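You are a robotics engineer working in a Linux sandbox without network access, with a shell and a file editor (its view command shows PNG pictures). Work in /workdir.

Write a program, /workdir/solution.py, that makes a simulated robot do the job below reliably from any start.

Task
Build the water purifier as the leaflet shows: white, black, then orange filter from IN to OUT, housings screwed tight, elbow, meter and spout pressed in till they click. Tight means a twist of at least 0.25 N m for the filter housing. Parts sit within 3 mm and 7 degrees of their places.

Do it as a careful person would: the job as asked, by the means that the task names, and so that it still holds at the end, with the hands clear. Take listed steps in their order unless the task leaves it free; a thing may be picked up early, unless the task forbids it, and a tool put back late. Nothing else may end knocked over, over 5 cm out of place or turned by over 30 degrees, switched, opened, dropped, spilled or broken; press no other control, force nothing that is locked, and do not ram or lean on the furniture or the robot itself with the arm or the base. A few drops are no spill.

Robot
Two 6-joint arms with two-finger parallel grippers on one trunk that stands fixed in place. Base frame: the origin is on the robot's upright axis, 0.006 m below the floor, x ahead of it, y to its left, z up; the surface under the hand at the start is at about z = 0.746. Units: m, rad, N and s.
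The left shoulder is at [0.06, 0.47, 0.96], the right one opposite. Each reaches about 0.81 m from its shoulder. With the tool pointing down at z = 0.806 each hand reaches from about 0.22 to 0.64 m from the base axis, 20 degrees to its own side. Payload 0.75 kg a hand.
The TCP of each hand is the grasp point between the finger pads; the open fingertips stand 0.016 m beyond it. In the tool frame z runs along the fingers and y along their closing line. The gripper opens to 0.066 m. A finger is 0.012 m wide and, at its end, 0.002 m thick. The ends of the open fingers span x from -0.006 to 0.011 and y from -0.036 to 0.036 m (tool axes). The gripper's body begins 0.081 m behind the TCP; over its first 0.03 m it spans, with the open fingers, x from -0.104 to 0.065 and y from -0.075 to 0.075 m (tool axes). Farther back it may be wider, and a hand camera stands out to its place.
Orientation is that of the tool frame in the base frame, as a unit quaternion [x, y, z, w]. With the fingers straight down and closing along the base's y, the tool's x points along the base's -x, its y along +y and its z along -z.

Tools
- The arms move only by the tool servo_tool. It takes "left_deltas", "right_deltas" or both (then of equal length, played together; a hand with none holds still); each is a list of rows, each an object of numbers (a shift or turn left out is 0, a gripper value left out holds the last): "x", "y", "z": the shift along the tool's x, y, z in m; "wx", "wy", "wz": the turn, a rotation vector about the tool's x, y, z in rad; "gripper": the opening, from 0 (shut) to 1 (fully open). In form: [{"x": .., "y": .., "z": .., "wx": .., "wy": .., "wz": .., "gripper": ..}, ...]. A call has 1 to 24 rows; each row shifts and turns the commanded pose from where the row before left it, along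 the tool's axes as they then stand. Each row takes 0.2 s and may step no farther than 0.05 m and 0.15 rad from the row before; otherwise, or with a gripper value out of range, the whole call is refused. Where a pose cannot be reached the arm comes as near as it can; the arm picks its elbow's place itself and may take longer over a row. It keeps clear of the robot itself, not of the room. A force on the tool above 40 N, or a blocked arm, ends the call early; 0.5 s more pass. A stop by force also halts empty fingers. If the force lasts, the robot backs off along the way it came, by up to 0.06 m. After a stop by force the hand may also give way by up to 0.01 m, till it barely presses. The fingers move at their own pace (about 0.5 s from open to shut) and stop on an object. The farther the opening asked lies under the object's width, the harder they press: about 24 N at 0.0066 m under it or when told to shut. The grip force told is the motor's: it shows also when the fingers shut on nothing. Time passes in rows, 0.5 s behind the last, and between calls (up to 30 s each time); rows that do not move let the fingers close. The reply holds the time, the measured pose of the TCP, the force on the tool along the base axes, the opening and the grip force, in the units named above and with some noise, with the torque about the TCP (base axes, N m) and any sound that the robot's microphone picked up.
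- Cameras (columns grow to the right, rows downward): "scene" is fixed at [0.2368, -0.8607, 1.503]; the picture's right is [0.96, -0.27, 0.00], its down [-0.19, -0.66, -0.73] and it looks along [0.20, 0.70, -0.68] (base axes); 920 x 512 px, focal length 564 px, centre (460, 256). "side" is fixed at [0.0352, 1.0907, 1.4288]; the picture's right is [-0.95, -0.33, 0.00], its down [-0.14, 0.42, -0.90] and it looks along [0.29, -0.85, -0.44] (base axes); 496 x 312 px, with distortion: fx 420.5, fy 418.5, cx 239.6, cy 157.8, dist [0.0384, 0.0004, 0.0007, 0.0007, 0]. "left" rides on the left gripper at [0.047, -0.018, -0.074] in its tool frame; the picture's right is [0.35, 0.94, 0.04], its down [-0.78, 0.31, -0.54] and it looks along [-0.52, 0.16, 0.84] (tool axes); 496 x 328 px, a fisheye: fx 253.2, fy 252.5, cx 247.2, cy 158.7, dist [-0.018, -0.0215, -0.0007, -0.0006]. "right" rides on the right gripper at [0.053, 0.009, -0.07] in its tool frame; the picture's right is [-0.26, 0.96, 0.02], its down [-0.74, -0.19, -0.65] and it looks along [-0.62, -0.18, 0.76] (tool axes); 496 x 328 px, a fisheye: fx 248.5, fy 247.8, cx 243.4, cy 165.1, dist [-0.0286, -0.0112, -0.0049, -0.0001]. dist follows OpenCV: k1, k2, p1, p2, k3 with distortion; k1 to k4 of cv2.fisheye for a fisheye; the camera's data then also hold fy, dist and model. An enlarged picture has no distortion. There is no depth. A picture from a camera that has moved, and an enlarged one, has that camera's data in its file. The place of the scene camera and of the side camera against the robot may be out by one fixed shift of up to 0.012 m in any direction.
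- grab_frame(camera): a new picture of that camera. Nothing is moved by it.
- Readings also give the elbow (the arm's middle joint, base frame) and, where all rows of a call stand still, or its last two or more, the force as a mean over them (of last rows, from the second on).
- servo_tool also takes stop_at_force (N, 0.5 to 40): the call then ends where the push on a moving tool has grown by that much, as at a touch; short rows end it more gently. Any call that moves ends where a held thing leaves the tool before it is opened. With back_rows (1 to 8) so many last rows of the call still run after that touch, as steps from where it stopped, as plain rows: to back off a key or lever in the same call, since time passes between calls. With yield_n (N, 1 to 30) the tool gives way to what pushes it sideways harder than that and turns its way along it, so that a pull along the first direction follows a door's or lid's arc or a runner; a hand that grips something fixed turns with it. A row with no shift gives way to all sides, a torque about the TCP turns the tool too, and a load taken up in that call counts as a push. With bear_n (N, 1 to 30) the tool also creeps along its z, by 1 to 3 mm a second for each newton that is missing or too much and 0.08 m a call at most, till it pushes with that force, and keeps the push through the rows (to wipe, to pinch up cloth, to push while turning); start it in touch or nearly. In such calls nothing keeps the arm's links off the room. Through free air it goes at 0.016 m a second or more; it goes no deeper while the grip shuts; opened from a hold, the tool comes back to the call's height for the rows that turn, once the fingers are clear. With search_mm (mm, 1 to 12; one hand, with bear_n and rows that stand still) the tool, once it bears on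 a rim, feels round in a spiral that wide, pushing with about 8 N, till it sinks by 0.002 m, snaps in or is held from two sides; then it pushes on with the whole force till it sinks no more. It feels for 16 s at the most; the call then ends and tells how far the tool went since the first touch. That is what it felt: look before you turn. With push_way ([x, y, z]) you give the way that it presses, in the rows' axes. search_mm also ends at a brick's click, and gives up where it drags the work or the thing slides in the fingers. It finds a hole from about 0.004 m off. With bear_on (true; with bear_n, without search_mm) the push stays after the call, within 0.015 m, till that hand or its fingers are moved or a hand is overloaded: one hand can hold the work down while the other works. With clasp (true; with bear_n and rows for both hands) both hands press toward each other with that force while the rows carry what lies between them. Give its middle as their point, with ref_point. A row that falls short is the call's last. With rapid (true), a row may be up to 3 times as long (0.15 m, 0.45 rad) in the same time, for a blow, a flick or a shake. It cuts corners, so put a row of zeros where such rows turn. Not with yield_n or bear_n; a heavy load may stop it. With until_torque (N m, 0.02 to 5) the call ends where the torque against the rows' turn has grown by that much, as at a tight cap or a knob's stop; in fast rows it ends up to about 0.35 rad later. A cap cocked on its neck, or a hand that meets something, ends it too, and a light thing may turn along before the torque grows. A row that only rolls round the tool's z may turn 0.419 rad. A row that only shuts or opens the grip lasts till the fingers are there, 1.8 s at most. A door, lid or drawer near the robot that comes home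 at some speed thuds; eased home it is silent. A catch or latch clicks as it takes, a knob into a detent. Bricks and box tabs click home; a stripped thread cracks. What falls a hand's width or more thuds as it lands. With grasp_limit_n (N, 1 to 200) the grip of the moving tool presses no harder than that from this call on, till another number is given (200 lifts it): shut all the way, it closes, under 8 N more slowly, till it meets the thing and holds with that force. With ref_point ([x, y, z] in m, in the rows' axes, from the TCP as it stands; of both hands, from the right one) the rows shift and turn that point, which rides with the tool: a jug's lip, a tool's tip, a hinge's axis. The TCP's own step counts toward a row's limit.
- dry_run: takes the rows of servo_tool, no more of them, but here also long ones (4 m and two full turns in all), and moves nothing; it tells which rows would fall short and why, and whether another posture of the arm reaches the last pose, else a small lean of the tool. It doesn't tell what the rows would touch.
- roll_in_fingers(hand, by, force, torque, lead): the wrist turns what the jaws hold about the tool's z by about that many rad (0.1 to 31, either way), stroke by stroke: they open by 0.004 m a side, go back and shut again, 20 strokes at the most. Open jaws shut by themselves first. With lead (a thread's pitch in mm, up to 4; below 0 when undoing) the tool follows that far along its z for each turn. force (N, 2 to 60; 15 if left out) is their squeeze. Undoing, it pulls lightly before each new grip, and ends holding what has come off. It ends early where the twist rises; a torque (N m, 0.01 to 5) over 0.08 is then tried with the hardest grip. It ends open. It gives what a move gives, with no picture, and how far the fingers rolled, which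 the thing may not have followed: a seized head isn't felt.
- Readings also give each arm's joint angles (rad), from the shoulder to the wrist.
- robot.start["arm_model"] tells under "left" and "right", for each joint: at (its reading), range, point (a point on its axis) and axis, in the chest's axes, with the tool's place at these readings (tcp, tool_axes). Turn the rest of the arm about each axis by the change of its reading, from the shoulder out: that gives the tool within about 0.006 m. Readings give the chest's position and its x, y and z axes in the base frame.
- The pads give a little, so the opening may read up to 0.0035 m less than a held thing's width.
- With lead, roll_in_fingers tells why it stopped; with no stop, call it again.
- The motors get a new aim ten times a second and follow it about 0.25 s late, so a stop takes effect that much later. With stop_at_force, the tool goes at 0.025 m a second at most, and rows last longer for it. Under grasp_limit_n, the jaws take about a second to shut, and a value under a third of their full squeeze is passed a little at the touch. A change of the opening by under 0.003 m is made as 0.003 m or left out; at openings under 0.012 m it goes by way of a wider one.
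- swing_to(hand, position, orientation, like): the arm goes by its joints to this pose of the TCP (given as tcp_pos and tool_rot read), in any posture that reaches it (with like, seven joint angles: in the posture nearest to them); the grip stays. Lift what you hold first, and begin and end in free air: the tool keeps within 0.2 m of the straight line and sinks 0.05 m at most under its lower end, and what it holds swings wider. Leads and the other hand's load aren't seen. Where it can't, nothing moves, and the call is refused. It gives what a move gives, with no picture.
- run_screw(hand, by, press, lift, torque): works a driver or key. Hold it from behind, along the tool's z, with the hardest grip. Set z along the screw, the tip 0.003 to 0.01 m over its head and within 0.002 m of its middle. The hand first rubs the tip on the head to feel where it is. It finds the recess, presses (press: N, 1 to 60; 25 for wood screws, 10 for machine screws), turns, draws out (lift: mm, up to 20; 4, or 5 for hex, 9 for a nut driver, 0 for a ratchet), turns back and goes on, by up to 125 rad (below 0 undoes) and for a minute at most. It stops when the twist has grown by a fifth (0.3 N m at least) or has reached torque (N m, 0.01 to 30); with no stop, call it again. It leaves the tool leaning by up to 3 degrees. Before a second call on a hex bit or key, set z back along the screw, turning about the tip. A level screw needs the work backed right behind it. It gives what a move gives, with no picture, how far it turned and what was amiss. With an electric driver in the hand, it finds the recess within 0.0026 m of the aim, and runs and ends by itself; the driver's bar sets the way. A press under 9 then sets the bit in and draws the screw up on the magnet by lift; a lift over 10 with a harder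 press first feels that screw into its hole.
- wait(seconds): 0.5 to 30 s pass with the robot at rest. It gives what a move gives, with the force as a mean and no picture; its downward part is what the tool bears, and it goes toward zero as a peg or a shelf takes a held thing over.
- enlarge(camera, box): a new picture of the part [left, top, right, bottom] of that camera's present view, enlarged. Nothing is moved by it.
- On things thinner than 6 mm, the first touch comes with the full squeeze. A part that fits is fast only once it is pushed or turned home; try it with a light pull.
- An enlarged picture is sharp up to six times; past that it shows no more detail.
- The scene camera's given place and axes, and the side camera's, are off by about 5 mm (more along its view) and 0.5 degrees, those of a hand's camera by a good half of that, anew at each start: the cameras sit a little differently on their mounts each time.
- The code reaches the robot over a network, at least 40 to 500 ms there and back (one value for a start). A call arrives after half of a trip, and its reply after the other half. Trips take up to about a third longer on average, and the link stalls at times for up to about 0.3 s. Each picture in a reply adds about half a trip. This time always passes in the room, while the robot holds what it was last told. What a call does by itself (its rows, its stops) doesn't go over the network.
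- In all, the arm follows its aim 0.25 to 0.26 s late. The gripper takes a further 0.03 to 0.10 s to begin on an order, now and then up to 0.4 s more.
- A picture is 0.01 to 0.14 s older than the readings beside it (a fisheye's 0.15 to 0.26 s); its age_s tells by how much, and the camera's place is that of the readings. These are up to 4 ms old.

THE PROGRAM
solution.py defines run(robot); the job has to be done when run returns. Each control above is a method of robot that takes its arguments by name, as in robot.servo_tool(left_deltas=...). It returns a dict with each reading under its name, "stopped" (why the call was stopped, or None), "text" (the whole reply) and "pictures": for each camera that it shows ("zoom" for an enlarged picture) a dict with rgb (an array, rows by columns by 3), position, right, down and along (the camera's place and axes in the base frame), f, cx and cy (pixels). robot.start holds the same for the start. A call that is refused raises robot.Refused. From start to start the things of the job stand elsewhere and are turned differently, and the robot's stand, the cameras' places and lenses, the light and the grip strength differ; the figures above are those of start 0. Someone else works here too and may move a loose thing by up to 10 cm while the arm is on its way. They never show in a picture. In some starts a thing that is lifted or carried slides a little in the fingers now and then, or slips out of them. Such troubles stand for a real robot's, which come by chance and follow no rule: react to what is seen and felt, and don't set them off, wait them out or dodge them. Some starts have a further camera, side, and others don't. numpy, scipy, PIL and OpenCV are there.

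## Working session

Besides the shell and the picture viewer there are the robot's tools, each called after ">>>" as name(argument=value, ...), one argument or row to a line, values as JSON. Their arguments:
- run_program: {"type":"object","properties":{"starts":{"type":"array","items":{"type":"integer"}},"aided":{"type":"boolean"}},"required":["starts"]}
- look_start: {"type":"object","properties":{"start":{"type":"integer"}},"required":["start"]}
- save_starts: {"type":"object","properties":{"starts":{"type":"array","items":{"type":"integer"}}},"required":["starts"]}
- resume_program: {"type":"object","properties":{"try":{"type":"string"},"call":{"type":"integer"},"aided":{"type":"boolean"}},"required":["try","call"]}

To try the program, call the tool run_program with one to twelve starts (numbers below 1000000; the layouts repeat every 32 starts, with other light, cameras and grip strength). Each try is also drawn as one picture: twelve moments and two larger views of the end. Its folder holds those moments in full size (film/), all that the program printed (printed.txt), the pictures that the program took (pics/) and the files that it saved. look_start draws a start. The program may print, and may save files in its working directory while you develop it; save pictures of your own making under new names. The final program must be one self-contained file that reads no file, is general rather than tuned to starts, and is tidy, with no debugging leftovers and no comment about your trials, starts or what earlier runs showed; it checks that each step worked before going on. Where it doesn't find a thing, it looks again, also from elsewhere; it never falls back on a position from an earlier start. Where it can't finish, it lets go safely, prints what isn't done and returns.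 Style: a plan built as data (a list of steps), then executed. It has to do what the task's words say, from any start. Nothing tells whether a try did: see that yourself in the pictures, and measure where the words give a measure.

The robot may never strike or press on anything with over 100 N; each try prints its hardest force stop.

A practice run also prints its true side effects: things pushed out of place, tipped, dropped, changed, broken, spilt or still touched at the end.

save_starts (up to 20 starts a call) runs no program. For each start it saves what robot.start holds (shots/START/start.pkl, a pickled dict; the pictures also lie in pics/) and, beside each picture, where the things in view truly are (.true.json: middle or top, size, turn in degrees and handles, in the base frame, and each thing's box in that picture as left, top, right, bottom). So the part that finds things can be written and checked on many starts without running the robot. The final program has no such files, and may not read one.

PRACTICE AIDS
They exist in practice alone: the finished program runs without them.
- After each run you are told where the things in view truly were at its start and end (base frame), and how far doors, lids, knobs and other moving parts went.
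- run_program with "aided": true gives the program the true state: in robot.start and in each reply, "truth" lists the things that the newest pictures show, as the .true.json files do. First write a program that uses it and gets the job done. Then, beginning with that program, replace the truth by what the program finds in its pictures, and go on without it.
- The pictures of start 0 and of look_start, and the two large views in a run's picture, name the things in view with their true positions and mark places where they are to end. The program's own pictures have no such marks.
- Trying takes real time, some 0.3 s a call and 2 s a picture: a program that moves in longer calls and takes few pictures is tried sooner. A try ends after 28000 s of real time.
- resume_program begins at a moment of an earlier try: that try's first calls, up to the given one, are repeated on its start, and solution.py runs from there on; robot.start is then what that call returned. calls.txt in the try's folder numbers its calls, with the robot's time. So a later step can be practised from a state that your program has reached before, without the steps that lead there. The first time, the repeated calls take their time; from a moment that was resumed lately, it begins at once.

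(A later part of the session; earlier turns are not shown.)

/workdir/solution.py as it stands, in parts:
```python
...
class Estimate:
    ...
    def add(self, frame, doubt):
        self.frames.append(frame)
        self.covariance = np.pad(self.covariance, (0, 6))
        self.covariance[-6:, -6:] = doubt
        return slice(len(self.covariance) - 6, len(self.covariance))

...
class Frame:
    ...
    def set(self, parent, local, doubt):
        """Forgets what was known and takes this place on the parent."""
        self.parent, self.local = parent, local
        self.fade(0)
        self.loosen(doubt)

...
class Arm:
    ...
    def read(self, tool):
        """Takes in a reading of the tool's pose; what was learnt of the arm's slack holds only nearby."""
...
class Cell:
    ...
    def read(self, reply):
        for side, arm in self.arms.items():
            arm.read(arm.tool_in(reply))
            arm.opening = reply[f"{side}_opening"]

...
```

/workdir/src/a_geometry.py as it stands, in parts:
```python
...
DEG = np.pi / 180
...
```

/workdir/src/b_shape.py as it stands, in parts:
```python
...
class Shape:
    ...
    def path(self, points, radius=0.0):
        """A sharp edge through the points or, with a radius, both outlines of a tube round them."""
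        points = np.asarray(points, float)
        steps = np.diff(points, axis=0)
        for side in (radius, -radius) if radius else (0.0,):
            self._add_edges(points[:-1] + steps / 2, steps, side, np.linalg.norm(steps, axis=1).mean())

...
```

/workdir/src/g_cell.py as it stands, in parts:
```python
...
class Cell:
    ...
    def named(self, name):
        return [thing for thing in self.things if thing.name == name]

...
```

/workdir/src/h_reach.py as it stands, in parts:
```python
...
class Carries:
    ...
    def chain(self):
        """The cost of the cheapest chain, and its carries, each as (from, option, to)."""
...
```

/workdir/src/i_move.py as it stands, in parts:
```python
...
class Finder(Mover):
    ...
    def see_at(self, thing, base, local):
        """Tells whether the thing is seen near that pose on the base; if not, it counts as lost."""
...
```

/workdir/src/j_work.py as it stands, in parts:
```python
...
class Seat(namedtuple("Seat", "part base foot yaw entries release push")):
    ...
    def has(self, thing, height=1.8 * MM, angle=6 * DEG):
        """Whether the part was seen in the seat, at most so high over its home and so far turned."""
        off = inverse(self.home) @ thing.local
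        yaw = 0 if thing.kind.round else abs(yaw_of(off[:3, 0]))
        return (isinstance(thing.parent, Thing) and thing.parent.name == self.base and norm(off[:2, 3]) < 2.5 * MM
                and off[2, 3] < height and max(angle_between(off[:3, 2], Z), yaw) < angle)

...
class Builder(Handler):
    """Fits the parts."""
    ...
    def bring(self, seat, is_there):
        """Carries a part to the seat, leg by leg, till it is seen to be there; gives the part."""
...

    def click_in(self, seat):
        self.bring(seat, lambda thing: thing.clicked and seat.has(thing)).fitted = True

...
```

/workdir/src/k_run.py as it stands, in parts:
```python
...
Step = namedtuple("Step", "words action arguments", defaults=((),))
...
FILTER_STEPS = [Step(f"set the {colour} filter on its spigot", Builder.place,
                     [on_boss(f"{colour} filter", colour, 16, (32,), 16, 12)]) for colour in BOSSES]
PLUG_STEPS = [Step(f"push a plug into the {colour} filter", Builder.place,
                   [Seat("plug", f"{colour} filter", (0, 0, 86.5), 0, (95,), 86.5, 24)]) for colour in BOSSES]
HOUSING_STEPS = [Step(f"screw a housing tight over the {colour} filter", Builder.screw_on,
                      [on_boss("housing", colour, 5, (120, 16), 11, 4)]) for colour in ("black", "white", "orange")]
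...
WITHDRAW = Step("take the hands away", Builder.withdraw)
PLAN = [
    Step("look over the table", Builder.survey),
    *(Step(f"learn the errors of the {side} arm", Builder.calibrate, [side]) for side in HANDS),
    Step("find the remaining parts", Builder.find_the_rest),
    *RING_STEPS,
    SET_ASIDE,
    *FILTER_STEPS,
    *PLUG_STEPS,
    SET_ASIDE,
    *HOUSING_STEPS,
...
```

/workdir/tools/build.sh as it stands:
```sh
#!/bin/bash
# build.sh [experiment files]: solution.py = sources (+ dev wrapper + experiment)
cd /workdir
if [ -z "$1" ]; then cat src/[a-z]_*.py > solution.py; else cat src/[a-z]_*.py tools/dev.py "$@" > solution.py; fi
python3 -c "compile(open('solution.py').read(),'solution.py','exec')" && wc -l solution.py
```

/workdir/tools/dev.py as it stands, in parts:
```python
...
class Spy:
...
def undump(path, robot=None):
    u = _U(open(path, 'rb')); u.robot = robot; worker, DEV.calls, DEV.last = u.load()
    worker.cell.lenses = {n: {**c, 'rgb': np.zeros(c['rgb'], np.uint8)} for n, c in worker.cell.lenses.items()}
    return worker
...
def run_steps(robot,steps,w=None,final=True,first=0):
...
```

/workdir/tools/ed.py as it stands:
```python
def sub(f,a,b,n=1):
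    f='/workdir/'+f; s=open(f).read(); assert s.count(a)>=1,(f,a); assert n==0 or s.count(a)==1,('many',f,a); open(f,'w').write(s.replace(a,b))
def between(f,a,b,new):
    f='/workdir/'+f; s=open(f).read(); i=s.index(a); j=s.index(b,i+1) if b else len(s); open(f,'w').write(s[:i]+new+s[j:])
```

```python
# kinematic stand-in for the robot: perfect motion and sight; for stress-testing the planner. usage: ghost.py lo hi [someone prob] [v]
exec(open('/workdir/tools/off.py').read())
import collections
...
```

```bash
cd /workdir && sed -n 1,135p src/g_cell.py; grep -n "^class Frame" -A62 src/e_world.py
```

```text
# ---------------------------------------------------------------------------------------------------- the cell

TABLE_HEIGHT = 0.746
SOCKET_DEPTH = 0.016
WORK_AREA = np.array([(0.18, -0.8), (0.95, 0.7)])
ANYWHERE = spreads(np.array([100, 100, 0]), 0)
SEAT_DOUBT = spreads(np.array([1, 1, 3]), np.array([2, 2, 4]))
PORT_DOUBT = spreads(np.array([1, 1, 2]), np.array([2.5, 2.5, 9]))
INSERTS, FITTINGS = ("strainer", "restrictor"), ("elbow", "meter", "spout")
FIXTURES = ("manifold", "leaflet", "holder", "rack")
PARTS = ("housing", "housing", "housing", "white filter", "black filter", "orange filter", "ring", "ring", "ring",
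         "meter", "plug", "plug", "plug", "elbow", "restrictor", "strainer", "spout")

Sighting = namedtuple("Sighting", "worth fit place twin")


class Thing(Frame):
    """A thing of the job. It has no parent while its place is unknown; its depth is the rise that frees it."""

    def __init__(self, estimate, name):
        super().__init__(estimate, None, pose(), spreads(0, 0))
        self.name, self.depth, self.clicked, self.fitted = name, SOCKET_DEPTH, False, False
        self.last_seen, self.blanks = None, []

    @property
    def kind(self):
        return KINDS[self.name]

    @property
    def shape(self):
        return self.kind.shape

    @property
    def middle(self):
        return apply(self.pose, self.shape.bounds[0])

    def loosen_about(self, point, doubt):
        """Adds a doubt whose turns go about a point, which is given in the thing's own frame."""
        arm = lever(-self.local[:3, :3] @ point)
        self.loosen(arm @ doubt @ arm.T)

    def lose(self):
        self.last_seen, self.depth = self.middle, SOCKET_DEPTH
        self.set(None, pose(), spreads(0, 0))


def rest_doubt(kind, place, shift, yaw):
    """The doubt of a thing that rests on a level face, from that of its shift (mm) and of its yaw (degrees)."""
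    if abs(place[2, 2]) > 0.99:
        return spreads(np.array([shift, shift, 0.3]), np.array([0.1, 0.1, 0 if kind.round else yaw]))
    tilt = 0.4 if kind.round and abs(place[2, 2]) < 0.1 else 5
    return spreads(np.array([shift, shift, 0.3 * tilt + 0.2]), np.array([tilt, tilt, yaw]))


def in_the_way(screen, screen_place, shape, place):
    """Whether the screen may hide some of the shape from a camera at the origin."""
    (a, a_radius), (b, b_radius) = screen.bounds, shape.bounds
    a, b = apply(screen_place, a), apply(place, b)
    if norm(a) < a_radius or norm(b) < b_radius:
        return True
    return (norm(a) - a_radius < norm(b) + b_radius
            and angle_between(a, b) < np.arcsin(a_radius / norm(a)) + np.arcsin(b_radius / norm(b)))


class Cell:
    """What is known of the table, the things on it, the cameras and the arms, and the looking that tells it."""

    def __init__(self, robot):
        self.robot, self.estimate = robot, Estimate()
        self.table = Frame(self.estimate, None, pose(TABLE_HEIGHT * Z), spreads(10 * Z, 0))
        self.arms = {side: Arm(self.estimate, side, robot.start) for side in HANDS}
        self.lenses = dict(robot.start["pictures"])
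        self.fixed_cameras = [name for name in self.lenses if name not in HANDS]
        self.cameras = {name: Frame(self.estimate, None, picture_pose(self.lenses[name]), spreads(10, 0.6))
                        for name in self.fixed_cameras}
        self.cameras.update({side: arm.camera for side, arm in self.arms.items()})
        self.things = [Thing(self.estimate, name) for name in FIXTURES + PARTS]
        self.manifold, self.leaflet, self.holder, self.rack = self.things[:len(FIXTURES)]
        self.ground = None

    @property
    def known(self):
        return [thing for thing in self.things if thing.parent]

    @property
    def missing(self):
        return [thing for thing in self.things if not thing.parent and thing.name in PARTS]

    @property
    def loose(self):
        return [thing for thing in self.known if thing.parent is self.table and thing.name in PARTS]

    def named(self, name):
        return [thing for thing in self.things if thing.name == name]

    def arm_with(self, thing):
        return next((arm for arm in self.arms.values() if arm.load is thing), None)

    @contextlib.contextmanager
    def without(self, things):
        """Leaves these loose things out of account for a while."""
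        for thing in things:
            thing.parent = None
        try:
            yield
        finally:
            for thing in things:
                thing.parent = self.table

    def mark_ground(self):
        """The table is known to lie at least between the things that stand on it."""
        self.ground = ConvexHull([thing.middle[:2] for thing in self.known if thing is not self.leaflet])

    def read(self, reply):
        for side, arm in self.arms.items():
            arm.read(arm.tool_in(reply))
            arm.opening = reply[f"{side}_opening"]

    def enlarge(self, name, low, high):
        size = np.array(self.lenses[name]["rgb"].shape[1::-1])
        low, high = np.maximum(low, 0), np.minimum(high, size)
        if (high - low).min() < 16:
            return None
        picture = self.robot.enlarge(camera=name, box=[int(edge) for edge in (*low, *high)])["pictures"]["zoom"]
        if name in HANDS:
            self.arms[name].read(picture_pose(picture) @ inverse(self.arms[name].mount))
        return picture

    def photo(self, name, point, radius):
        """A view of the ball round the point, or None if that camera does not face it."""
        lens, (x, y, z) = self.lenses[name], apply(inverse(self.cameras[name].pose), point)
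        if z < 0.02:
            return None
        off = np.arctan2(np.hypot(x, y), z) if lens.get("model") == "fisheye" else np.hypot(x, y) / z
133:class Frame:
134-    """A frame that rides on its parent, or stands in the base frame."""
135-
136-    def __init__(self, estimate, parent, local, doubt):
137-        self.estimate, self.parent, self.local = estimate, parent, local
138-        self.index = estimate.add(self, doubt)
139-
140-    @property
141-    def pose(self):
142-        return self.parent.pose @ self.local if self.parent else self.local
143-
144-    def locate(self):
145-        """The pose, and how its twist follows from the errors."""
146-        origin, rates = self.parent.locate() if self.parent else (pose(), np.zeros((6, len(self.estimate.covariance))))
147-        place = origin @ self.local
148-        rates = lever(place[:3, 3] - origin[:3, 3]) @ rates
149-        rates[:, self.index] += both(origin[:3, :3])
150-        return place, rates
151-
152-    def correct(self, error):
153-        self.local = nudged(self.local, error)
154-
155-    def loosen(self, doubt):
156-        self.estimate.covariance[self.index, self.index] += doubt
157-
158-    def fade(self, kept):
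159-        self.estimate.covariance[self.index] *= kept
160-        self.estimate.covariance[:, self.index] *= kept
161-
162-    def set(self, parent, local, doubt):
163-        """Forgets what was known and takes this place on the parent."""
164-        self.parent, self.local = parent, local
165-        self.fade(0)
166-        self.loosen(doubt)
167-
168-    def hand_over(self, parent, offset=np.eye(4)):
169-        """Rides on that parent from here on, moved only by the offset, which is given in its own axes."""
170-        place, rates = self.estimate.relation(self, parent)
171-        self.local, rates = place @ offset, lever(place[:3, :3] @ offset[:3, 3]) @ rates
172-        self.parent, covariance = parent, self.estimate.covariance
173-        covariance[self.index] = rates @ covariance
174-        covariance[:, self.index] = covariance @ rates.T
175-
176-
177-class Joints:
178-    """An arm's chain of joints, whose true angles differ from their readings by unknown offsets."""
179-
180-    def __init__(self, estimate, side):
181-        self.estimate, self.side = estimate, side
182-        self.read, self.offsets = np.zeros(6), np.zeros(6)
183-        self.index = estimate.add(self, np.diag(np.square(np.array([1.2, 1.2, 1.5, 3, 3, 3]) * DEG)))
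184-
185-    @property
186-    def angles(self):
187-        return self.read + self.offsets
188-
189-    @property
190-    def pose(self):
191-        return tool_at(self.side, self.angles)
192-
193-    def locate(self):
194-        rates = np.zeros((6, len(self.estimate.covariance)))
195-        rates[:, self.index] = joint_rates(self.side, self.angles)
```

```bash
cd /workdir && ls exp; cat tools/dev.py | sed -n 95,160p; ls -t exp/*.py | head -3 | xargs tail -n 12
```

```text
base.py
e1.py
f1.py
full.py
spout.py
survey.py
def snap(w,tag,point,radius=.06,cams=None):
    os.makedirs('snap',exist_ok=True)
    for name in cams or w.cell.fixed_cameras:
        v=w.cell.photo(name,point,radius)
        if v: cv2.imwrite('snap/%04d_%s_%s.jpg'%(DEV.calls,tag,name),v.image.clip(0,255).astype(np.uint8)[...,::-1])
def tilt_of(h): return np.arccos(np.clip(-h[2,2],-1,1))/DEG
@patch(Trouble,'__init__')
def _(old,e,text): old(e,text); dlog('TROUBLE',text); DEV.troubles.append('%d:%s'%(DEV.calls,text.replace('the ','')[:60]))
DEV.troubles=[]
_next_leg=next_leg
def next_leg(cell,things,goal,*a):
    t=time.process_time(); cost,leg=_next_leg(cell,things,goal,*a)
    dlog('LEG',things[0].name,'%.1f'%cost,'%.1fs'%(time.process_time()-t),*([leg.arm.side,'held' if leg.arm.load else '','tilt %.0f>%.0f'%(tilt_of(leg.thing.pose@leg.hold.frame),tilt_of(leg.stop.pose@leg.hold.frame)),'w%.0f'%(leg.hold.width/MM),'from',leg.thing.middle/MM,'to',leg.stop.local[:3,3]/MM,'yaw %.0f'%(yaw_of(leg.stop.local[:3,0])/DEG),leg.last] if leg else []))
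    return cost,leg
@patch(Mover,'glide')
def _(old,w,arm,hand,push=None):
    r=old(w,arm,hand,push)
    if arm.load and norm((arm.load.pose-w.cell.manifold.pose)[:2,3])<.16: dlog('      at',rel(w.cell,arm.load))
    return r
@patch(Mover,'set_opening')
def _(old,w,arm,o):
    old(w,arm,o)
    if o==0: DEV.shut=arm.opening
@patch(Handler,'close_on')
def _(old,w,leg):
    d=mmdeg(twist_between(pose(),inverse(leg.thing.pose@leg.hold.frame)@leg.arm.hand.pose))
    try: old(w,leg)
    finally: dlog('CLOSED',leg.thing.name,'op %.1f of %.1f'%(DEV.shut/MM,leg.hold.width/MM),d)
@patch(Handler,'see_load')
def _(old,w,arm,*a):
    b=inverse(arm.load.local); r=old(w,arm,*a); dlog('  INHAND',arm.load.name,mmdeg(twist_between(b,inverse(arm.load.local)))); return r
@patch(Finder,'see_at')
def _(old,w,t,*a):
    r=old(w,t,*a); dlog('SEEN',t.name,r,rel(w.cell,t) if t.parent else None); return r
@patch(Builder,'swivel')
def _(old,w,leg,a,b,push=None,**k):
    r,got=old(w,leg,a,b,push,**k)
    if push is not None: dlog('TURN %.0f>%.0f got %.1f'%(a/DEG,b/DEG,got/DEG),leg.arm.side,'tilt %.0f'%tilt_of(leg.arm.hand.pose),'T',r[leg.arm.side+'_wrist_torque'])
    return r,got
@patch(Finder,'locate')
def _(old,w,t,*a):
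    r=old(w,t,*a); dlog('LOCATED',t.name,r,t.last_seen/MM if t.last_seen is not None else None,*([t.middle/MM,t.pose[:3,2]] if r else [])); return r
def loud(action):
    def f(*a):
        try: return action(*a)
        except Trouble: raise
        except Exception as e:
            dlog('EXCEPTION',traceback.format_exc()[-900:]); DEV.troubles.append('%d:EXC %s'%(DEV.calls,str(e)[:80])); raise
    return f
def run_steps(robot,steps,w=None,final=True,first=0):
    w=w or Builder(Spy(robot)); res='DONE'
    try:
        for i,step in enumerate(steps,first):
            dlog('STEP',i,step.words); m=attempt(w,step._replace(action=loud(step.action))); dump(w,'s%d'%i)
            if i==3: dlog('MISSING',[t.name for t in w.cell.things if not t.parent])
            if m: res='FAILED %d %s'%(i,step.words); attempt(w,WITHDRAW); break
    except Exception: res='CRASH '+traceback.format_exc()[-500:]; dump(w,'crash')
    dlog(res); print(res,'|'.join(DEV.troubles)[:600])
    if final: snap(w,'end',apply(w.cell.manifold.pose,np.array([-.03,0,.05])),.19)
    finish(); return w
==> exp/spout.py <==
    r=old(w,arm,rows,**k)
    if DEV.words and arm.opening<.015: true(w,'held')
    return r
def trial(w,seat,again):
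    t=w.cell.named('spout')[0]
    w.bring(seat.loosely,lambda f: seat.takes(f)); true(w,'loose')
    DEV.words=True; w.click_in(seat); DEV.words=False; t.fitted=False; true(w,'clicked')
def run(robot):
    w=run_steps(robot,PLAN[:4],final=False)
    w.cell.named('restrictor')[0].fitted=True
    seat=PORT_STEPS[4].arguments[0]
    run_steps(robot,[Step('trial',trial,[seat,i]) for i in range(2)],w,first=4)

==> exp/full.py <==
ATTEMPTS=7
def run(robot):
    run_steps(robot,PLAN)

==> exp/f1.py <==
ATTEMPTS=2
@patch(Builder,'click_in')
def _(old,w,seat):
    w.bring(seat,lambda t: seat.has(t,4*MM)).fitted=True
    x,y,z=seat.foot; snap(w,seat.part,apply(w.cell.manifold.pose,np.array([x,y,z+17])*MM),.02)
def run(robot):
    run_steps(robot,PLAN[:4]+PLAN[16:18]+[s._replace(action=Builder.click_in) for s in PLAN[18:21]]+PLAN[21:])
```

```bash
cd /workdir && cat exp/base.py; head -8 exp/e1.py; grep -n "def dump" -A14 tools/dev.py; sed -n 378,381p runs/028_start84/calls.txt | cut -c1-150
```

```text
def P(x,y,z,yaw=0): return pose(np.array([x,y,z])*MM,turn(yaw*DEG*Z))
def snap(w,tag,point,radius=.06,cams=None):
    os.makedirs('snap',exist_ok=True)
    for name in cams or w.cell.fixed_cameras:
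        v=w.cell.photo(name,point,radius)
        if v: cv2.imwrite('snap/%04d_%s_%s.jpg'%(DEV.calls,tag,name),v.image.clip(0,255).astype(np.uint8)[...,::-1])
def rel(w,t): 
    p=inverse(w.cell.manifold.pose)@t.pose; return np.r_[p[:3,3]/MM,p[:2,2]/DEG]
def choose(w,name,goal,ports=(),only=None):
    c=w.cell; ts=only or [t for t in c.loose if t.name==name]; res=[]
    ground=ConvexHull([t.middle[:2] for t in c.known if t is not c.leaflet])
    for relay in (0,1):
        for t in ts:
            st=Stop(t.parent,t.local,(0.016,) if t.name=='spout' or t.parent is c.manifold else (0.0,))
            cost,leg=Carries(c,t,[st,goal]+(relay_stops(c,t,ground)+list(ports) if relay else [])).best(); res.append((cost,t,leg))
        cost,t,leg=min(res,key=lambda r:r[0])
        if cost<4.3: break
    dlog('CHOSE',name,'%.1f'%cost,leg.arm.side,'tilt %.0f'%(np.arccos(-(t.pose@leg.hold.frame)[2,2])/DEG),leg.stop.local[:3,3]/MM)
    return t,leg
def take(w,t,leg,limit=200):
    c=w.cell; arm,hold=leg.arm,leg.hold
    def grasp(back): 
        h=t.pose@hold.frame; return shifted(h,back*way_back(h))
    w.set_opening(arm,opening_for(hold.width)); w.travel(arm,arm.posture(grasp(BACKING)))
    t.loosen_about(t.shape.bounds[0],rest_doubt(t.kind,t.local,3,4)); c.watch(t,[arm.side])
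    w.glide(arm,grasp(.028)); c.watch(t,[arm.side])
    for b in (.012,.004,0): w.glide(arm,grasp(b))
    r=w.set_opening(arm,0,grasp_limit_n=limit); dlog('closed',arm.opening/MM,r[arm.side+'_finger_force'],hold.width/MM)
    t.hand_over(arm.hand); arm.load=t; t.loosen_about(inverse(t.local)[:3,3],spreads(np.array([.7,1.5,.7]),1.5))
    w.glide(arm,shifted(arm.hand.pose,.035*Z)); dlog('lifted',arm.opening/MM); c.watch(t,[arm.side])
def aim(arm,stop,h): return shifted(stop.base.pose@stop.local,h*Z)@inverse(arm.load.local)
def look(w,arm,stop):
    c=w.cell; t=arm.load
    v=c.panorama(arm.side); c.see(v,c.manifold); 
    c.watch(t,[arm.side]+c.fixed_cameras,[c.manifold],radius=max(.06,t.shape.bounds[1]+.02))
def off(arm,stop):
    return mmdeg(twist_between(stop.base.pose@stop.local,arm.load.pose))
def hover(w,arm,stop):
    t=arm.load; w.travel(arm,arm.posture(aim(arm,stop,stop.entries[0]+HOVER)))
    t.loosen_about(inverse(t.local)[:3,3],spreads(np.array([1,.3,1]),np.array([.7,1.5,.7])))
    for e in stop.entries:
        w.glide(arm,aim(arm,stop,e+.012)); look(w,arm,stop)
        for h in (.008,.005,.002): w.glide(arm,aim(arm,stop,e+h)); dlog('   off',off(arm,stop))
def sink(w,arm,stop,hs,push=0):
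    for h in hs: w.glide(arm,aim(arm,stop,h*MM),np.r_[-push*Z,0,0,0]); dlog('   sink',h,off(arm,stop))
def tip_room(w,arm,hand):
    b=finger_balls(arm.opening); return clearances(w.cell,apply(hand,b[:,:3]),b[:,3],[arm.load]).min()
def let_go(w,arm,stop,width):
    t=arm.load; c=w.cell
    w.set_opening(arm,opening_for(width),grasp_limit_n=200); t.hand_over(stop.base); arm.load=None; t.loosen(spreads(np.array([1,1,3]),2))
    h=arm.hand.pose; w.glide(arm,shifted(h,BACKING*way_back(h))); c.watch(t,[arm.side]+c.fixed_cameras,[c.manifold],radius=max(.06,t.shape.bounds[1]+.02)); dlog('LEFT',t.name,rel(w,t))
def bring(w,name,goal,ports=(),limit=200):
    t=None
    while True:
        t,leg=choose(w,name,goal,ports,t and [t]); take(w,t,leg,limit); hover(w,leg.arm,leg.stop)
        if leg.stop.base is w.cell.manifold: return t,leg
        sink(w,leg.arm,leg.stop,[-.5]); let_go(w,leg.arm,leg.stop,leg.hold.width)
def resume(robot,run,tag): return undump('/workdir/runs/%s/state/%s.pkl'%(run,tag),Spy(robot))
def run(robot):
    w=resume(robot,'014_start3','pressed'); c=w.cell
    try:
        t,leg=bring(w,'housing',Stop(c.manifold,P(0,-90,10),(.11,.006))); arm=leg.arm
        sink(w,arm,leg.stop,[3,-1,-4])
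        axis=apply(c.manifold.pose,np.array([0,-.09,0])); H0=shifted(arm.hand.pose,np.r_[axis[:2]-t.pose[:2,3],0]); zoff=H0[2,3]-t.pose[2,3]
        def H(a,z): h=nudged(H0,np.r_[0,0,0,0,0,a*DEG],axis); h[2,3]=z; return h
        As=np.arange(-180,181,10); q=arm.posture(np.array([H(a,H0[2,3]) for a in As])); 
73:def dump(worker, tag):
74-    lenses = worker.cell.lenses; worker.cell.lenses = {n: {**c, 'rgb': c['rgb'].shape} for n, c in lenses.items()}
75-    os.makedirs('state', exist_ok=True)
76-    with open('state/%s.pkl' % tag, 'wb') as f: _P(f).dump((worker, DEV.calls, DEV.last))
77-    worker.cell.lenses = lenses
78-def undump(path, robot=None):
79-    u = _U(open(path, 'rb')); u.robot = robot; worker, DEV.calls, DEV.last = u.load()
80-    worker.cell.lenses = {n: {**c, 'rgb': np.zeros(c['rgb'], np.uint8)} for n, c in worker.cell.lenses.items()}
81-    return worker
82-def finish():
83-    pickle.dump(DEV.data, open('moves.pkl', 'wb'))
84-    s = 'calls %d pics %d sim %.0fs cpu %.0fs mem %dMB' % (DEV.calls, DEV.pics, DEV.t, time.process_time(), resource.getrusage(0).ru_maxrss / 1024); dlog(s); print(s)
85-import fcntl, ctypes
86-@patch(Cell, 'survey')
87-def _(old, cell, name, v):
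378 482.1 s enlarge
379 482.3 s enlarge
380 483.6 s servo_tool
381 488.8 s servo_tool
```

```bash
cd /workdir && cat > /tmp/e.py <<'EOF'
import sys; sys.path.insert(0,'/workdir/tools')
from ed import *
sub('src/j_work.py','''    def click_in(self, seat):
''','''    def straighten(self, seat):
        """Sets a seated part upright if it leans; with each try a little more of a lean is let pass."""
        thing, angles = self.cell.named(seat.part)[0], itertools.count(1.2 * DEG, 0.5 * DEG)
        thing.fitted = False
        if thing.parent is self.cell.manifold:
            self.see_at(thing, thing.parent, thing.local)
        self.bring(seat._replace(push=6), lambda part: seat.has(part, angle=next(angles))).fitted = True

    def click_in(self, seat):
''')
sub('src/k_run.py','''HOUSING_STEPS = [''','''UPRIGHT_STEPS = [Step(f"see that the {step.arguments[0].part} stands upright", Builder.straighten, step.arguments)
                 for step in FILTER_STEPS]
HOUSING_STEPS = [''')
sub('src/k_run.py','''    *PLUG_STEPS,
''','''    *itertools.chain(*zip(PLUG_STEPS, UPRIGHT_STEPS)),
''')
EOF
python3 /tmp/e.py; cat > exp/r.py <<'EOF'
ATTEMPTS=7
def run(robot):
    w=undump('/workdir/runs/028_start84/state/s11.pkl',Spy(robot))
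    run_steps(robot,PLAN[12:17]+[WITHDRAW],w,first=12)
EOF
tools/build.sh exp/r.py
```

```text
2774 solution.py
```

>>> resume_program(
  try="028_start84",
  call=379,
)

```text
start 84: the program ran to its end; ended at 664 s after 150 calls; force stops 0; side effects: none; picture: runs/029_start84/film.png
truly, at the start (base frame, m): sealing ring middle [0.33, 0.11, 0.758], turned 95.0 degrees; white filter middle [0.565, -0.193, 0.789], turned 88.0 degrees; filter plug middle [0.591, 0.014, 0.75], turned 24.0 degrees; sealing ring middle [0.343, 0.021, 0.758], turned 103.0 degrees; black filter middle [0.633, -0.121, 0.789], turned 38.0 degrees; filter plug middle [0.617, 0.113, 0.75], turned -27.0 degrees; sealing ring middle [0.356, -0.067, 0.758], turned -78.0 degrees; orange filter middle [0.585, -0.306, 0.789], turned 113.0 degrees; filter plug middle [0.7, -0.242, 0.75], turned -13.0 degrees; inlet strainer middle [0.452, -0.214, 0.75], turned 120.0 degrees; flow restrictor middle [0.407, -0.441, 0.75], turned 84.0 degrees; filter housing middle [0.368, 0.455, 0.771], turned 97.0 degrees; filter housing middle [0.531, 0.231, 0.771], turned 25.0 degrees; filter housing middle [0.42, 0.3, 0.771], turned -131.0 degrees; inlet elbow middle [0.582, 0.496, 0.751], turned 175.0 degrees; pressure meter middle [0.601, 0.34, 0.762], turned 20.0 degrees
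truly, at the end (base frame, m): sealing ring middle [0.5, 0.103, 0.774], turned -49.0 degrees; white filter middle [0.5, 0.102, 0.835], turned 120.0 degrees; filter plug middle [0.5, 0.102, 0.883], turned 86.0 degrees; sealing ring middle [0.51, 0.014, 0.774], turned 134.0 degrees; black filter middle [0.51, 0.014, 0.835], turned 63.0 degrees; filter plug middle [0.521, -0.075, 0.883], turned 22.0 degrees; sealing ring middle [0.52, -0.075, 0.774], turned -81.0 degrees; orange filter middle [0.521, -0.076, 0.835], turned -160.0 degrees; filter plug middle [0.509, 0.014, 0.883], turned 14.0 degrees; inlet strainer middle [0.452, -0.214, 0.75], turned 120.0 degrees; flow restrictor middle [0.407, -0.441, 0.75], turned 84.0 degrees; filter housing middle [0.368, 0.455, 0.771], turned 97.0 degrees; filter housing middle [0.531, 0.231, 0.771], turned 25.0 degrees; filter housing middle [0.42, 0.3, 0.771], turned -131.0 degrees; inlet elbow middle [0.582, 0.496, 0.751], turned 175.0 degrees; pressure meter middle [0.601, 0.34, 0.762], turned 20.0 degrees
DONE 
calls 529 pics 42 sim 663s cpu 9s mem 134MB
```

```bash
cd /workdir && grep -E "SEEN|STEP|LEG" runs/029_start84/log.txt | cut -c1-160; tools/build.sh exp/full.py
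```

```text
 379    0.0 STEP 12 see that the white filter stands upright
 382    0.0 SEEN white filter True [ -0.1  89.6  16.9   1.1  -1.6 -37.3]
 382    0.0 LEG white filter 2.0 0.1s left  tilt 18>20 w38 from [501.4  99.3 835.7] to [ 0. 90. 16.] yaw 10 True
 392  497.7 LEG white filter 2.0 0.0s left held tilt 18>20 w37 from [501.2  99.5 835.6] to [ 0. 90. 16.] yaw 30 True
 404  511.9 SEEN white filter True [ 0.2 90.2 16.5 -0.2 -0.8 29.6]
 404  511.9 STEP 13 push a plug into the black filter
 404  511.9 LEG plug 2.9 0.4s right  tilt 35>35 w24 from [ 698.8 -245.2  749.8] to [ 0.   0.  86.5] yaw 0 True
 420  536.0 LEG plug 2.3 0.0s right held tilt 34>34 w23 from [ 697.6 -248.6  779.2] to [ 0.   0.  86.5] yaw 0 True
 447  560.6 SEEN plug True [ -0.6   0.2 102.8  -0.1   0.3  20. ]
 447  560.6 STEP 14 see that the black filter stands upright
 450  560.6 SEEN black filter True [ 0.1 -0.  16.4 -0.2  0.4 20.3]
 450  560.6 STEP 15 push a plug into the orange filter
 450  560.6 LEG plug 3.9 0.1s left  tilt 45>45 w24 from [616.6 108.8 749.7] to [ 0.   0.  86.5] yaw -80 True
 468  586.3 LEG plug 4.3 0.8s left held tilt 45>40 w23 from [617.7 110.5 781.1] to [449.2 -15.6  30.1] yaw 40 False
 481  604.5 SEEN plug True [-63.9 -20.6  -0.   -0.1   0.   33.4]
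 481  604.5 LEG plug 2.3 0.7s right  tilt 20>20 w24 from [449.3 -16.2 779.9] to [ 0.   0.  86.5] yaw -40 True
 497  631.5 LEG plug 2.3 0.0s right held tilt 20>20 w23 from [449.6 -16.1 812.7] to [ 0.   0.  86.5] yaw -40 True
 522  652.6 SEEN plug True [  0.4 -89.8 102.7   0.2   0.   40.3]
 522  652.6 STEP 16 see that the orange filter stands upright
 525  652.6 SEEN orange filter True [ -0.1 -90.1  16.4   0.2  -0.   80.7]
 525  652.6 STEP 17 take the hands away
2773 solution.py
```

```bash
cd /workdir && tools/build.sh && awk 'length>120' solution.py; python3 - <<'EOF'
import ast,re,collections
s=open('/workdir/solution.py').read(); t=ast.parse(s)
words=collections.Counter(re.findall(r'[A-Za-z_]\w*',s))
names=set()
for n in ast.walk(t):
    if isinstance(n,(ast.FunctionDef,ast.ClassDef)): names.add(n.name)
    if isinstance(n,ast.Name) and isinstance(n.ctx,ast.Store): names.add(n.id)
    if isinstance(n,ast.Attribute) and isinstance(n.ctx,ast.Store): names.add(n.attr)
    if isinstance(n,ast.alias): names.add(n.asname or n.name)
print([n for n in names if words[n]<2])
EOF
grep -n -i "trial\|start [0-9]\|run [0-9]\|debug\|open(\|print(" solution.py; head -30 solution.py
```

```text
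2616 solution.py
['run']
2614:            print(f"Stopped, because {mishap}. Not done: {'; '.join(step.words for step in PLAN[done:-1])}.")
2616:    print("The purifier is built.")
"""Builds the water purifier as its leaflet shows.

Known shapes are fitted to the edges in the pictures. One Kalman filter holds where the parts, the cameras and the
hands truly are, so that each grasp and each insertion is steered by what the hand's own camera sees.
"""
import contextlib
import functools
import itertools
from collections import namedtuple

import cv2
import numpy as np
from scipy.sparse.csgraph import dijkstra
from scipy.spatial import ConvexHull
from scipy.spatial.transform import Rotation

cv2.setNumThreads(1)

MM = 1e-3
DEG = np.pi / 180
X, Y, Z = np.eye(3)
HANDS = ("left", "right")


class Trouble(Exception):
    """A step did not work; it may be tried again."""


class OutOfReach(Trouble):
    """No hand can do what is asked, as things stand."""
```

>>> run_program(
  starts=[22,23,24,25,26],
)

```text
start 22: the program ran to its end; ended at 1801 s after 1143 calls; force stops 0; side effects: none; picture: runs/030_start22/film.png
truly, at the start (base frame, m): sealing ring middle [0.326, -0.133, 0.758], turned -69.0 degrees; white filter middle [0.634, -0.369, 0.789], turned -86.0 degrees; filter plug middle [0.348, -0.559, 0.75], turned -87.0 degrees; sealing ring middle [0.329, -0.223, 0.758], turned 92.0 degrees; black filter middle [0.347, -0.464, 0.789], turned -43.0 degrees; filter plug middle [0.591, -0.311, 0.75], turned -17.0 degrees; sealing ring middle [0.332, -0.313, 0.758], turned 92.0 degrees; orange filter middle [0.552, -0.741, 0.789], turned 59.0 degrees; filter plug middle [0.516, -0.444, 0.75], turned -120.0 degrees; inlet strainer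 middle [0.524, 0.165, 0.751], turned -147.0 degrees; flow restrictor middle [0.304, -0.55, 0.751], turned 96.0 degrees; filter housing middle [0.618, 0.036, 0.771], turned -109.0 degrees; filter housing middle [0.609, 0.219, 0.771], turned -160.0 degrees; filter housing middle [0.447, 0.074, 0.771], turned 92.0 degrees; inlet elbow middle [0.505, 0.023, 0.751], turned 18.0 degrees; pressure meter middle [0.59, -0.181, 0.763], turned 133.0 degrees
truly, at the end (base frame, m): sealing ring middle [0.522, -0.24, 0.774], turned 67.0 degrees; white filter middle [0.522, -0.149, 0.835], turned 54.0 degrees; filter plug middle [0.522, -0.149, 0.884], turned 96.0 degrees; sealing ring middle [0.523, -0.149, 0.774], turned 148.0 degrees; black filter middle [0.522, -0.239, 0.835], turned -34.0 degrees; sealing ring middle [0.522, -0.329, 0.774], turned -168.0 degrees; orange filter middle [0.522, -0.329, 0.835], turned 109.0 degrees; filter plug middle [0.522, -0.239, 0.883], turned -130.0 degrees; inlet strainer middle [0.444, -0.114, 0.781], turned -138.0 degrees; filter housing middle [0.522, -0.329, 0.838], turned -124.0 degrees; filter housing middle [0.522, -0.149, 0.838], turned 121.0 degrees; filter housing middle [0.522, -0.239, 0.838], turned 151.0 degrees; inlet elbow middle [0.444, -0.107, 0.818], turned -89.0 degrees; pressure meter middle [0.444, -0.194, 0.795], turned -125.0 degrees; outlet spout middle [0.421, -0.364, 0.85], turned -90.0 degrees
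The purifier is built.

start 23: the program ran to its end; ended at 2126 s after 1415 calls; force stops 1, the hardest at 40 N; side effects: none; picture: runs/030_start23/film.png
truly, at the start (base frame, m): sealing ring middle [0.342, 0.241, 0.759], turned -59.0 degrees; white filter middle [0.637, -0.255, 0.79], turned 170.0 degrees; filter plug middle [0.723, -0.191, 0.751], turned -103.0 degrees; sealing ring middle [0.361, 0.153, 0.759], turned 102.0 degrees; black filter middle [0.416, -0.261, 0.79], turned -165.0 degrees; filter plug middle [0.575, -0.149, 0.751], turned 45.0 degrees; sealing ring middle [0.38, 0.067, 0.759], turned -78.0 degrees; orange filter middle [0.502, -0.269, 0.79], turned -144.0 degrees; filter plug middle [0.429, -0.073, 0.751], turned -80.0 degrees; inlet strainer middle [0.512, -0.177, 0.751], turned 98.0 degrees; flow restrictor middle [0.469, 0.338, 0.751], turned 96.0 degrees; filter housing middle [0.53, 0.41, 0.772], turned 100.0 degrees; filter housing middle [0.645, 0.169, 0.772], turned 55.0 degrees; filter housing middle [0.544, 0.563, 0.772], turned -127.0 degrees; inlet elbow middle [0.433, 0.567, 0.752], turned -50.0 degrees; pressure meter middle [0.547, 0.307, 0.756], turned 70.0 degrees
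truly, at the end (base frame, m): sealing ring middle [0.546, 0.128, 0.775], turned -147.0 degrees; white filter middle [0.538, 0.217, 0.836], turned -144.0 degrees; filter plug middle [0.552, 0.038, 0.884], turned -47.0 degrees; sealing ring middle [0.538, 0.218, 0.775], turned 107.0 degrees; black filter middle [0.546, 0.128, 0.836], turned 40.0 degrees; filter plug middle [0.545, 0.128, 0.884], turned 99.0 degrees; sealing ring middle [0.554, 0.038, 0.775], turned -153.0 degrees; orange filter middle [0.553, 0.038, 0.836], turned -37.0 degrees; filter plug middle [0.538, 0.217, 0.884], turned 16.0 degrees; inlet strainer middle [0.458, 0.246, 0.781], turned -166.0 degrees; flow restrictor middle [0.478, -0.003, 0.781], turned -146.0 degrees; filter housing middle [0.538, 0.218, 0.839], turned 126.0 degrees; filter housing middle [0.546, 0.128, 0.839], turned -65.0 degrees; filter housing middle [0.553, 0.038, 0.839], turned -165.0 degrees; inlet elbow middle [0.457, 0.253, 0.819], turned -84.0 degrees; pressure meter middle [0.464, 0.166, 0.795], turned 23.0 degrees
The purifier is built.

start 24: the program ran to its end; ended at 2297 s after 1511 calls; force stops 0; side effects: none; picture: runs/030_start24/film.png
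truly, at the start (base frame, m): sealing ring middle [0.379, -0.066, 0.748], turned -124.0 degrees; white filter middle [0.659, -0.18, 0.779], turned 119.0 degrees; filter plug middle [0.513, -0.366, 0.74], turned -54.0 degrees; sealing ring middle [0.356, -0.155, 0.748], turned -103.0 degrees; black filter middle [0.632, -0.335, 0.779], turned 59.0 degrees; filter plug middle [0.346, -0.315, 0.74], turned 128.0 degrees; sealing ring middle [0.333, -0.24, 0.748], turned -102.0 degrees; orange filter middle [0.511, -0.578, 0.779], turned -131.0 degrees; filter plug middle [0.342, -0.459, 0.74], turned -56.0 degrees; inlet strainer middle [0.424, -0.127, 0.74], turned -115.0 degrees; flow restrictor middle [0.4, -0.339, 0.74], turned -169.0 degrees; filter housing middle [0.597, 0.12, 0.761], turned -76.0 degrees; filter housing middle [0.383, 0.311, 0.761], turned 109.0 degrees; filter housing middle [0.534, 0.277, 0.761], turned -4.0 degrees; inlet elbow middle [0.465, 0.146, 0.741], turned 60.0 degrees; pressure meter middle [0.329, 0.206, 0.752], turned -72.0 degrees
truly, at the end (base frame, m): sealing ring middle [0.533, -0.256, 0.764], turned 159.0 degrees; white filter middle [0.547, -0.076, 0.825], turned 136.0 degrees; filter plug middle [0.547, -0.076, 0.873], turned -108.0 degrees; sealing ring middle [0.546, -0.077, 0.764], turned 93.0 degrees; black filter middle [0.54, -0.166, 0.825], turned 63.0 degrees; filter plug middle [0.54, -0.166, 0.873], turned -107.0 degrees; sealing ring middle [0.539, -0.166, 0.764], turned 43.0 degrees; orange filter middle [0.533, -0.256, 0.825], turned 103.0 degrees; filter plug middle [0.533, -0.256, 0.873], turned 180.0 degrees; inlet strainer middle [0.471, -0.035, 0.77], turned -89.0 degrees; flow restrictor middle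 [0.452, -0.286, 0.77], turned 11.0 degrees; filter housing middle [0.533, -0.256, 0.828], turned 139.0 degrees; filter housing middle [0.54, -0.166, 0.828], turned -143.0 degrees; filter housing middle [0.546, -0.076, 0.828], turned 165.0 degrees; inlet elbow middle [0.471, -0.029, 0.808], turned -92.0 degrees; pressure meter middle [0.465, -0.116, 0.784], turned 53.0 degrees
The purifier is built.

start 25: the program ran to its end; ended at 2043 s after 1422 calls; force stops 0; side effects: none; picture: runs/030_start25/film.png
truly, at the start (base frame, m): sealing ring middle [0.381, -0.02, 0.762], turned -101.0 degrees; white filter middle [0.455, -0.448, 0.793], turned 107.0 degrees; filter plug middle [0.38, -0.46, 0.754], turned 95.0 degrees; sealing ring middle [0.361, -0.113, 0.762], turned 74.0 degrees; black filter middle [0.457, -0.377, 0.793], turned 67.0 degrees; filter plug middle [0.474, -0.286, 0.754], turned 59.0 degrees; sealing ring middle [0.342, -0.205, 0.762], turned 79.0 degrees; orange filter middle [0.386, -0.315, 0.793], turned 29.0 degrees; filter plug middle [0.356, 0.158, 0.754], turned 27.0 degrees; inlet strainer middle [0.626, -0.252, 0.754], turned -18.0 degrees; flow restrictor middle [0.309, -0.293, 0.754], turned -12.0 degrees; filter housing middle [0.584, 0.186, 0.775], turned 0.0 degrees; filter housing middle [0.645, 0.308, 0.775], turned 37.0 degrees; filter housing middle [0.498, 0.417, 0.775], turned -27.0 degrees; inlet elbow middle [0.39, 0.315, 0.754], turned 103.0 degrees; pressure meter middle [0.496, 0.342, 0.766], turned 1.0 degrees
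truly, at the end (base frame, m): sealing ring middle [0.564, 0.009, 0.778], turned -67.0 degrees; white filter middle [0.564, 0.009, 0.839], turned -80.0 degrees; filter plug middle [0.558, -0.082, 0.887], turned -32.0 degrees; sealing ring middle [0.557, -0.08, 0.778], turned 91.0 degrees; black filter middle [0.557, -0.081, 0.839], turned -120.0 degrees; filter plug middle [0.548, -0.17, 0.887], turned -118.0 degrees; sealing ring middle [0.548, -0.17, 0.778], turned 0.0 degrees; orange filter middle [0.548, -0.17, 0.839], turned 163.0 degrees; filter plug middle [0.564, 0.009, 0.887], turned 103.0 degrees; inlet strainer middle [0.49, 0.052, 0.784], turned -43.0 degrees; flow restrictor middle [0.467, -0.198, 0.784], turned 123.0 degrees; filter housing middle [0.548, -0.17, 0.842], turned 145.0 degrees; filter housing middle [0.557, -0.08, 0.842], turned 156.0 degrees; filter housing middle [0.565, 0.009, 0.842], turned 105.0 degrees; inlet elbow middle [0.491, 0.058, 0.822], turned -95.0 degrees; pressure meter middle [0.483, -0.028, 0.798], turned 94.0 degrees
The purifier is built.

start 26: the program ran to its end; ended at 2245 s after 1189 calls; force stops 0; side effects: none; picture: runs/030_start26/film.png
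truly, at the start (base frame, m): sealing ring middle [0.34, 0.315, 0.755], turned 93.0 degrees; white filter middle [0.396, -0.017, 0.786], turned 153.0 degrees; filter plug middle [0.417, -0.113, 0.747], turned -27.0 degrees; sealing ring middle [0.344, 0.229, 0.755], turned -111.0 degrees; black filter middle [0.542, -0.362, 0.786], turned 149.0 degrees; filter plug middle [0.598, -0.1, 0.747], turned -25.0 degrees; sealing ring middle [0.349, 0.142, 0.755], turned 72.0 degrees; orange filter middle [0.599, -0.153, 0.786], turned 128.0 degrees; filter plug middle [0.436, 0.438, 0.747], turned 153.0 degrees; inlet strainer middle [0.327, -0.266, 0.748], turned 159.0 degrees; flow restrictor middle [0.644, 0.089, 0.748], turned 120.0 degrees; filter housing middle [0.494, 0.672, 0.768], turned 52.0 degrees; filter housing middle [0.636, 0.377, 0.768], turned -1.0 degrees; filter housing middle [0.689, 0.585, 0.768], turned -155.0 degrees; inlet elbow middle [0.452, 0.348, 0.748], turned -112.0 degrees; pressure meter middle [0.635, 0.274, 0.76], turned 34.0 degrees
truly, at the end (base frame, m): sealing ring middle [0.528, 0.066, 0.771], turned -108.0 degrees; white filter middle [0.534, 0.247, 0.832], turned -129.0 degrees; filter plug middle [0.53, 0.157, 0.881], turned -50.0 degrees; sealing ring middle [0.534, 0.247, 0.771], turned 98.0 degrees; black filter middle [0.531, 0.157, 0.832], turned 87.0 degrees; filter plug middle [0.528, 0.066, 0.881], turned -26.0 degrees; sealing ring middle [0.531, 0.157, 0.771], turned 120.0 degrees; orange filter middle [0.528, 0.067, 0.832], turned 125.0 degrees; filter plug middle [0.535, 0.247, 0.88], turned 150.0 degrees; inlet strainer middle [0.458, 0.285, 0.778], turned 117.0 degrees; flow restrictor middle [0.448, 0.035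, 0.778], turned -121.0 degrees; filter housing middle [0.531, 0.157, 0.835], turned -144.0 degrees; filter housing middle [0.534, 0.247, 0.835], turned 97.0 degrees; filter housing middle [0.528, 0.067, 0.835], turned 156.0 degrees; inlet elbow middle [0.458, 0.292, 0.815], turned -92.0 degrees; pressure meter middle [0.455, 0.205, 0.792], turned 111.0 degrees
The purifier is built.
```

```bash
cd /workdir && ls runs/030_start23 runs/030_start23/film; grep -v "servo_tool$\|enlarge$" runs/030_start23/calls.txt | cut -c1-200 | head -20; cat tools/mont.py
```

```text
runs/030_start23:
calls.txt
film
film.png
pics
printed.txt
solution.py

runs/030_start23/film:
00_0s.png
01_54s.png
02_113s.png
03_192s.png
04_301s.png
05_471s.png
06_757s.png
07_934s.png
08_1152s.png
09_1419s.png
10_1752s.png
11_2126s.png
# mont.py cols width files... -> v/a.png
import sys,cv2,numpy as np
cols,w=int(sys.argv[1]),int(sys.argv[2]); ims=[cv2.imread(f) for f in sys.argv[3:]]
ims=[cv2.resize(i,(w,int(i.shape[0]*w/i.shape[1])),interpolation=cv2.INTER_AREA if i.shape[1]>w else cv2.INTER_CUBIC) for i in ims]
h=max(i.shape[0] for i in ims); M=np.zeros((h*((len(ims)+cols-1)//cols),w*min(cols,len(ims)),3),np.uint8)
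for k,i in enumerate(ims): M[k//cols*h:k//cols*h+i.shape[0],k%cols*w:k%cols*w+w]=i
cv2.imwrite('/workdir/v/a.png',M)
```

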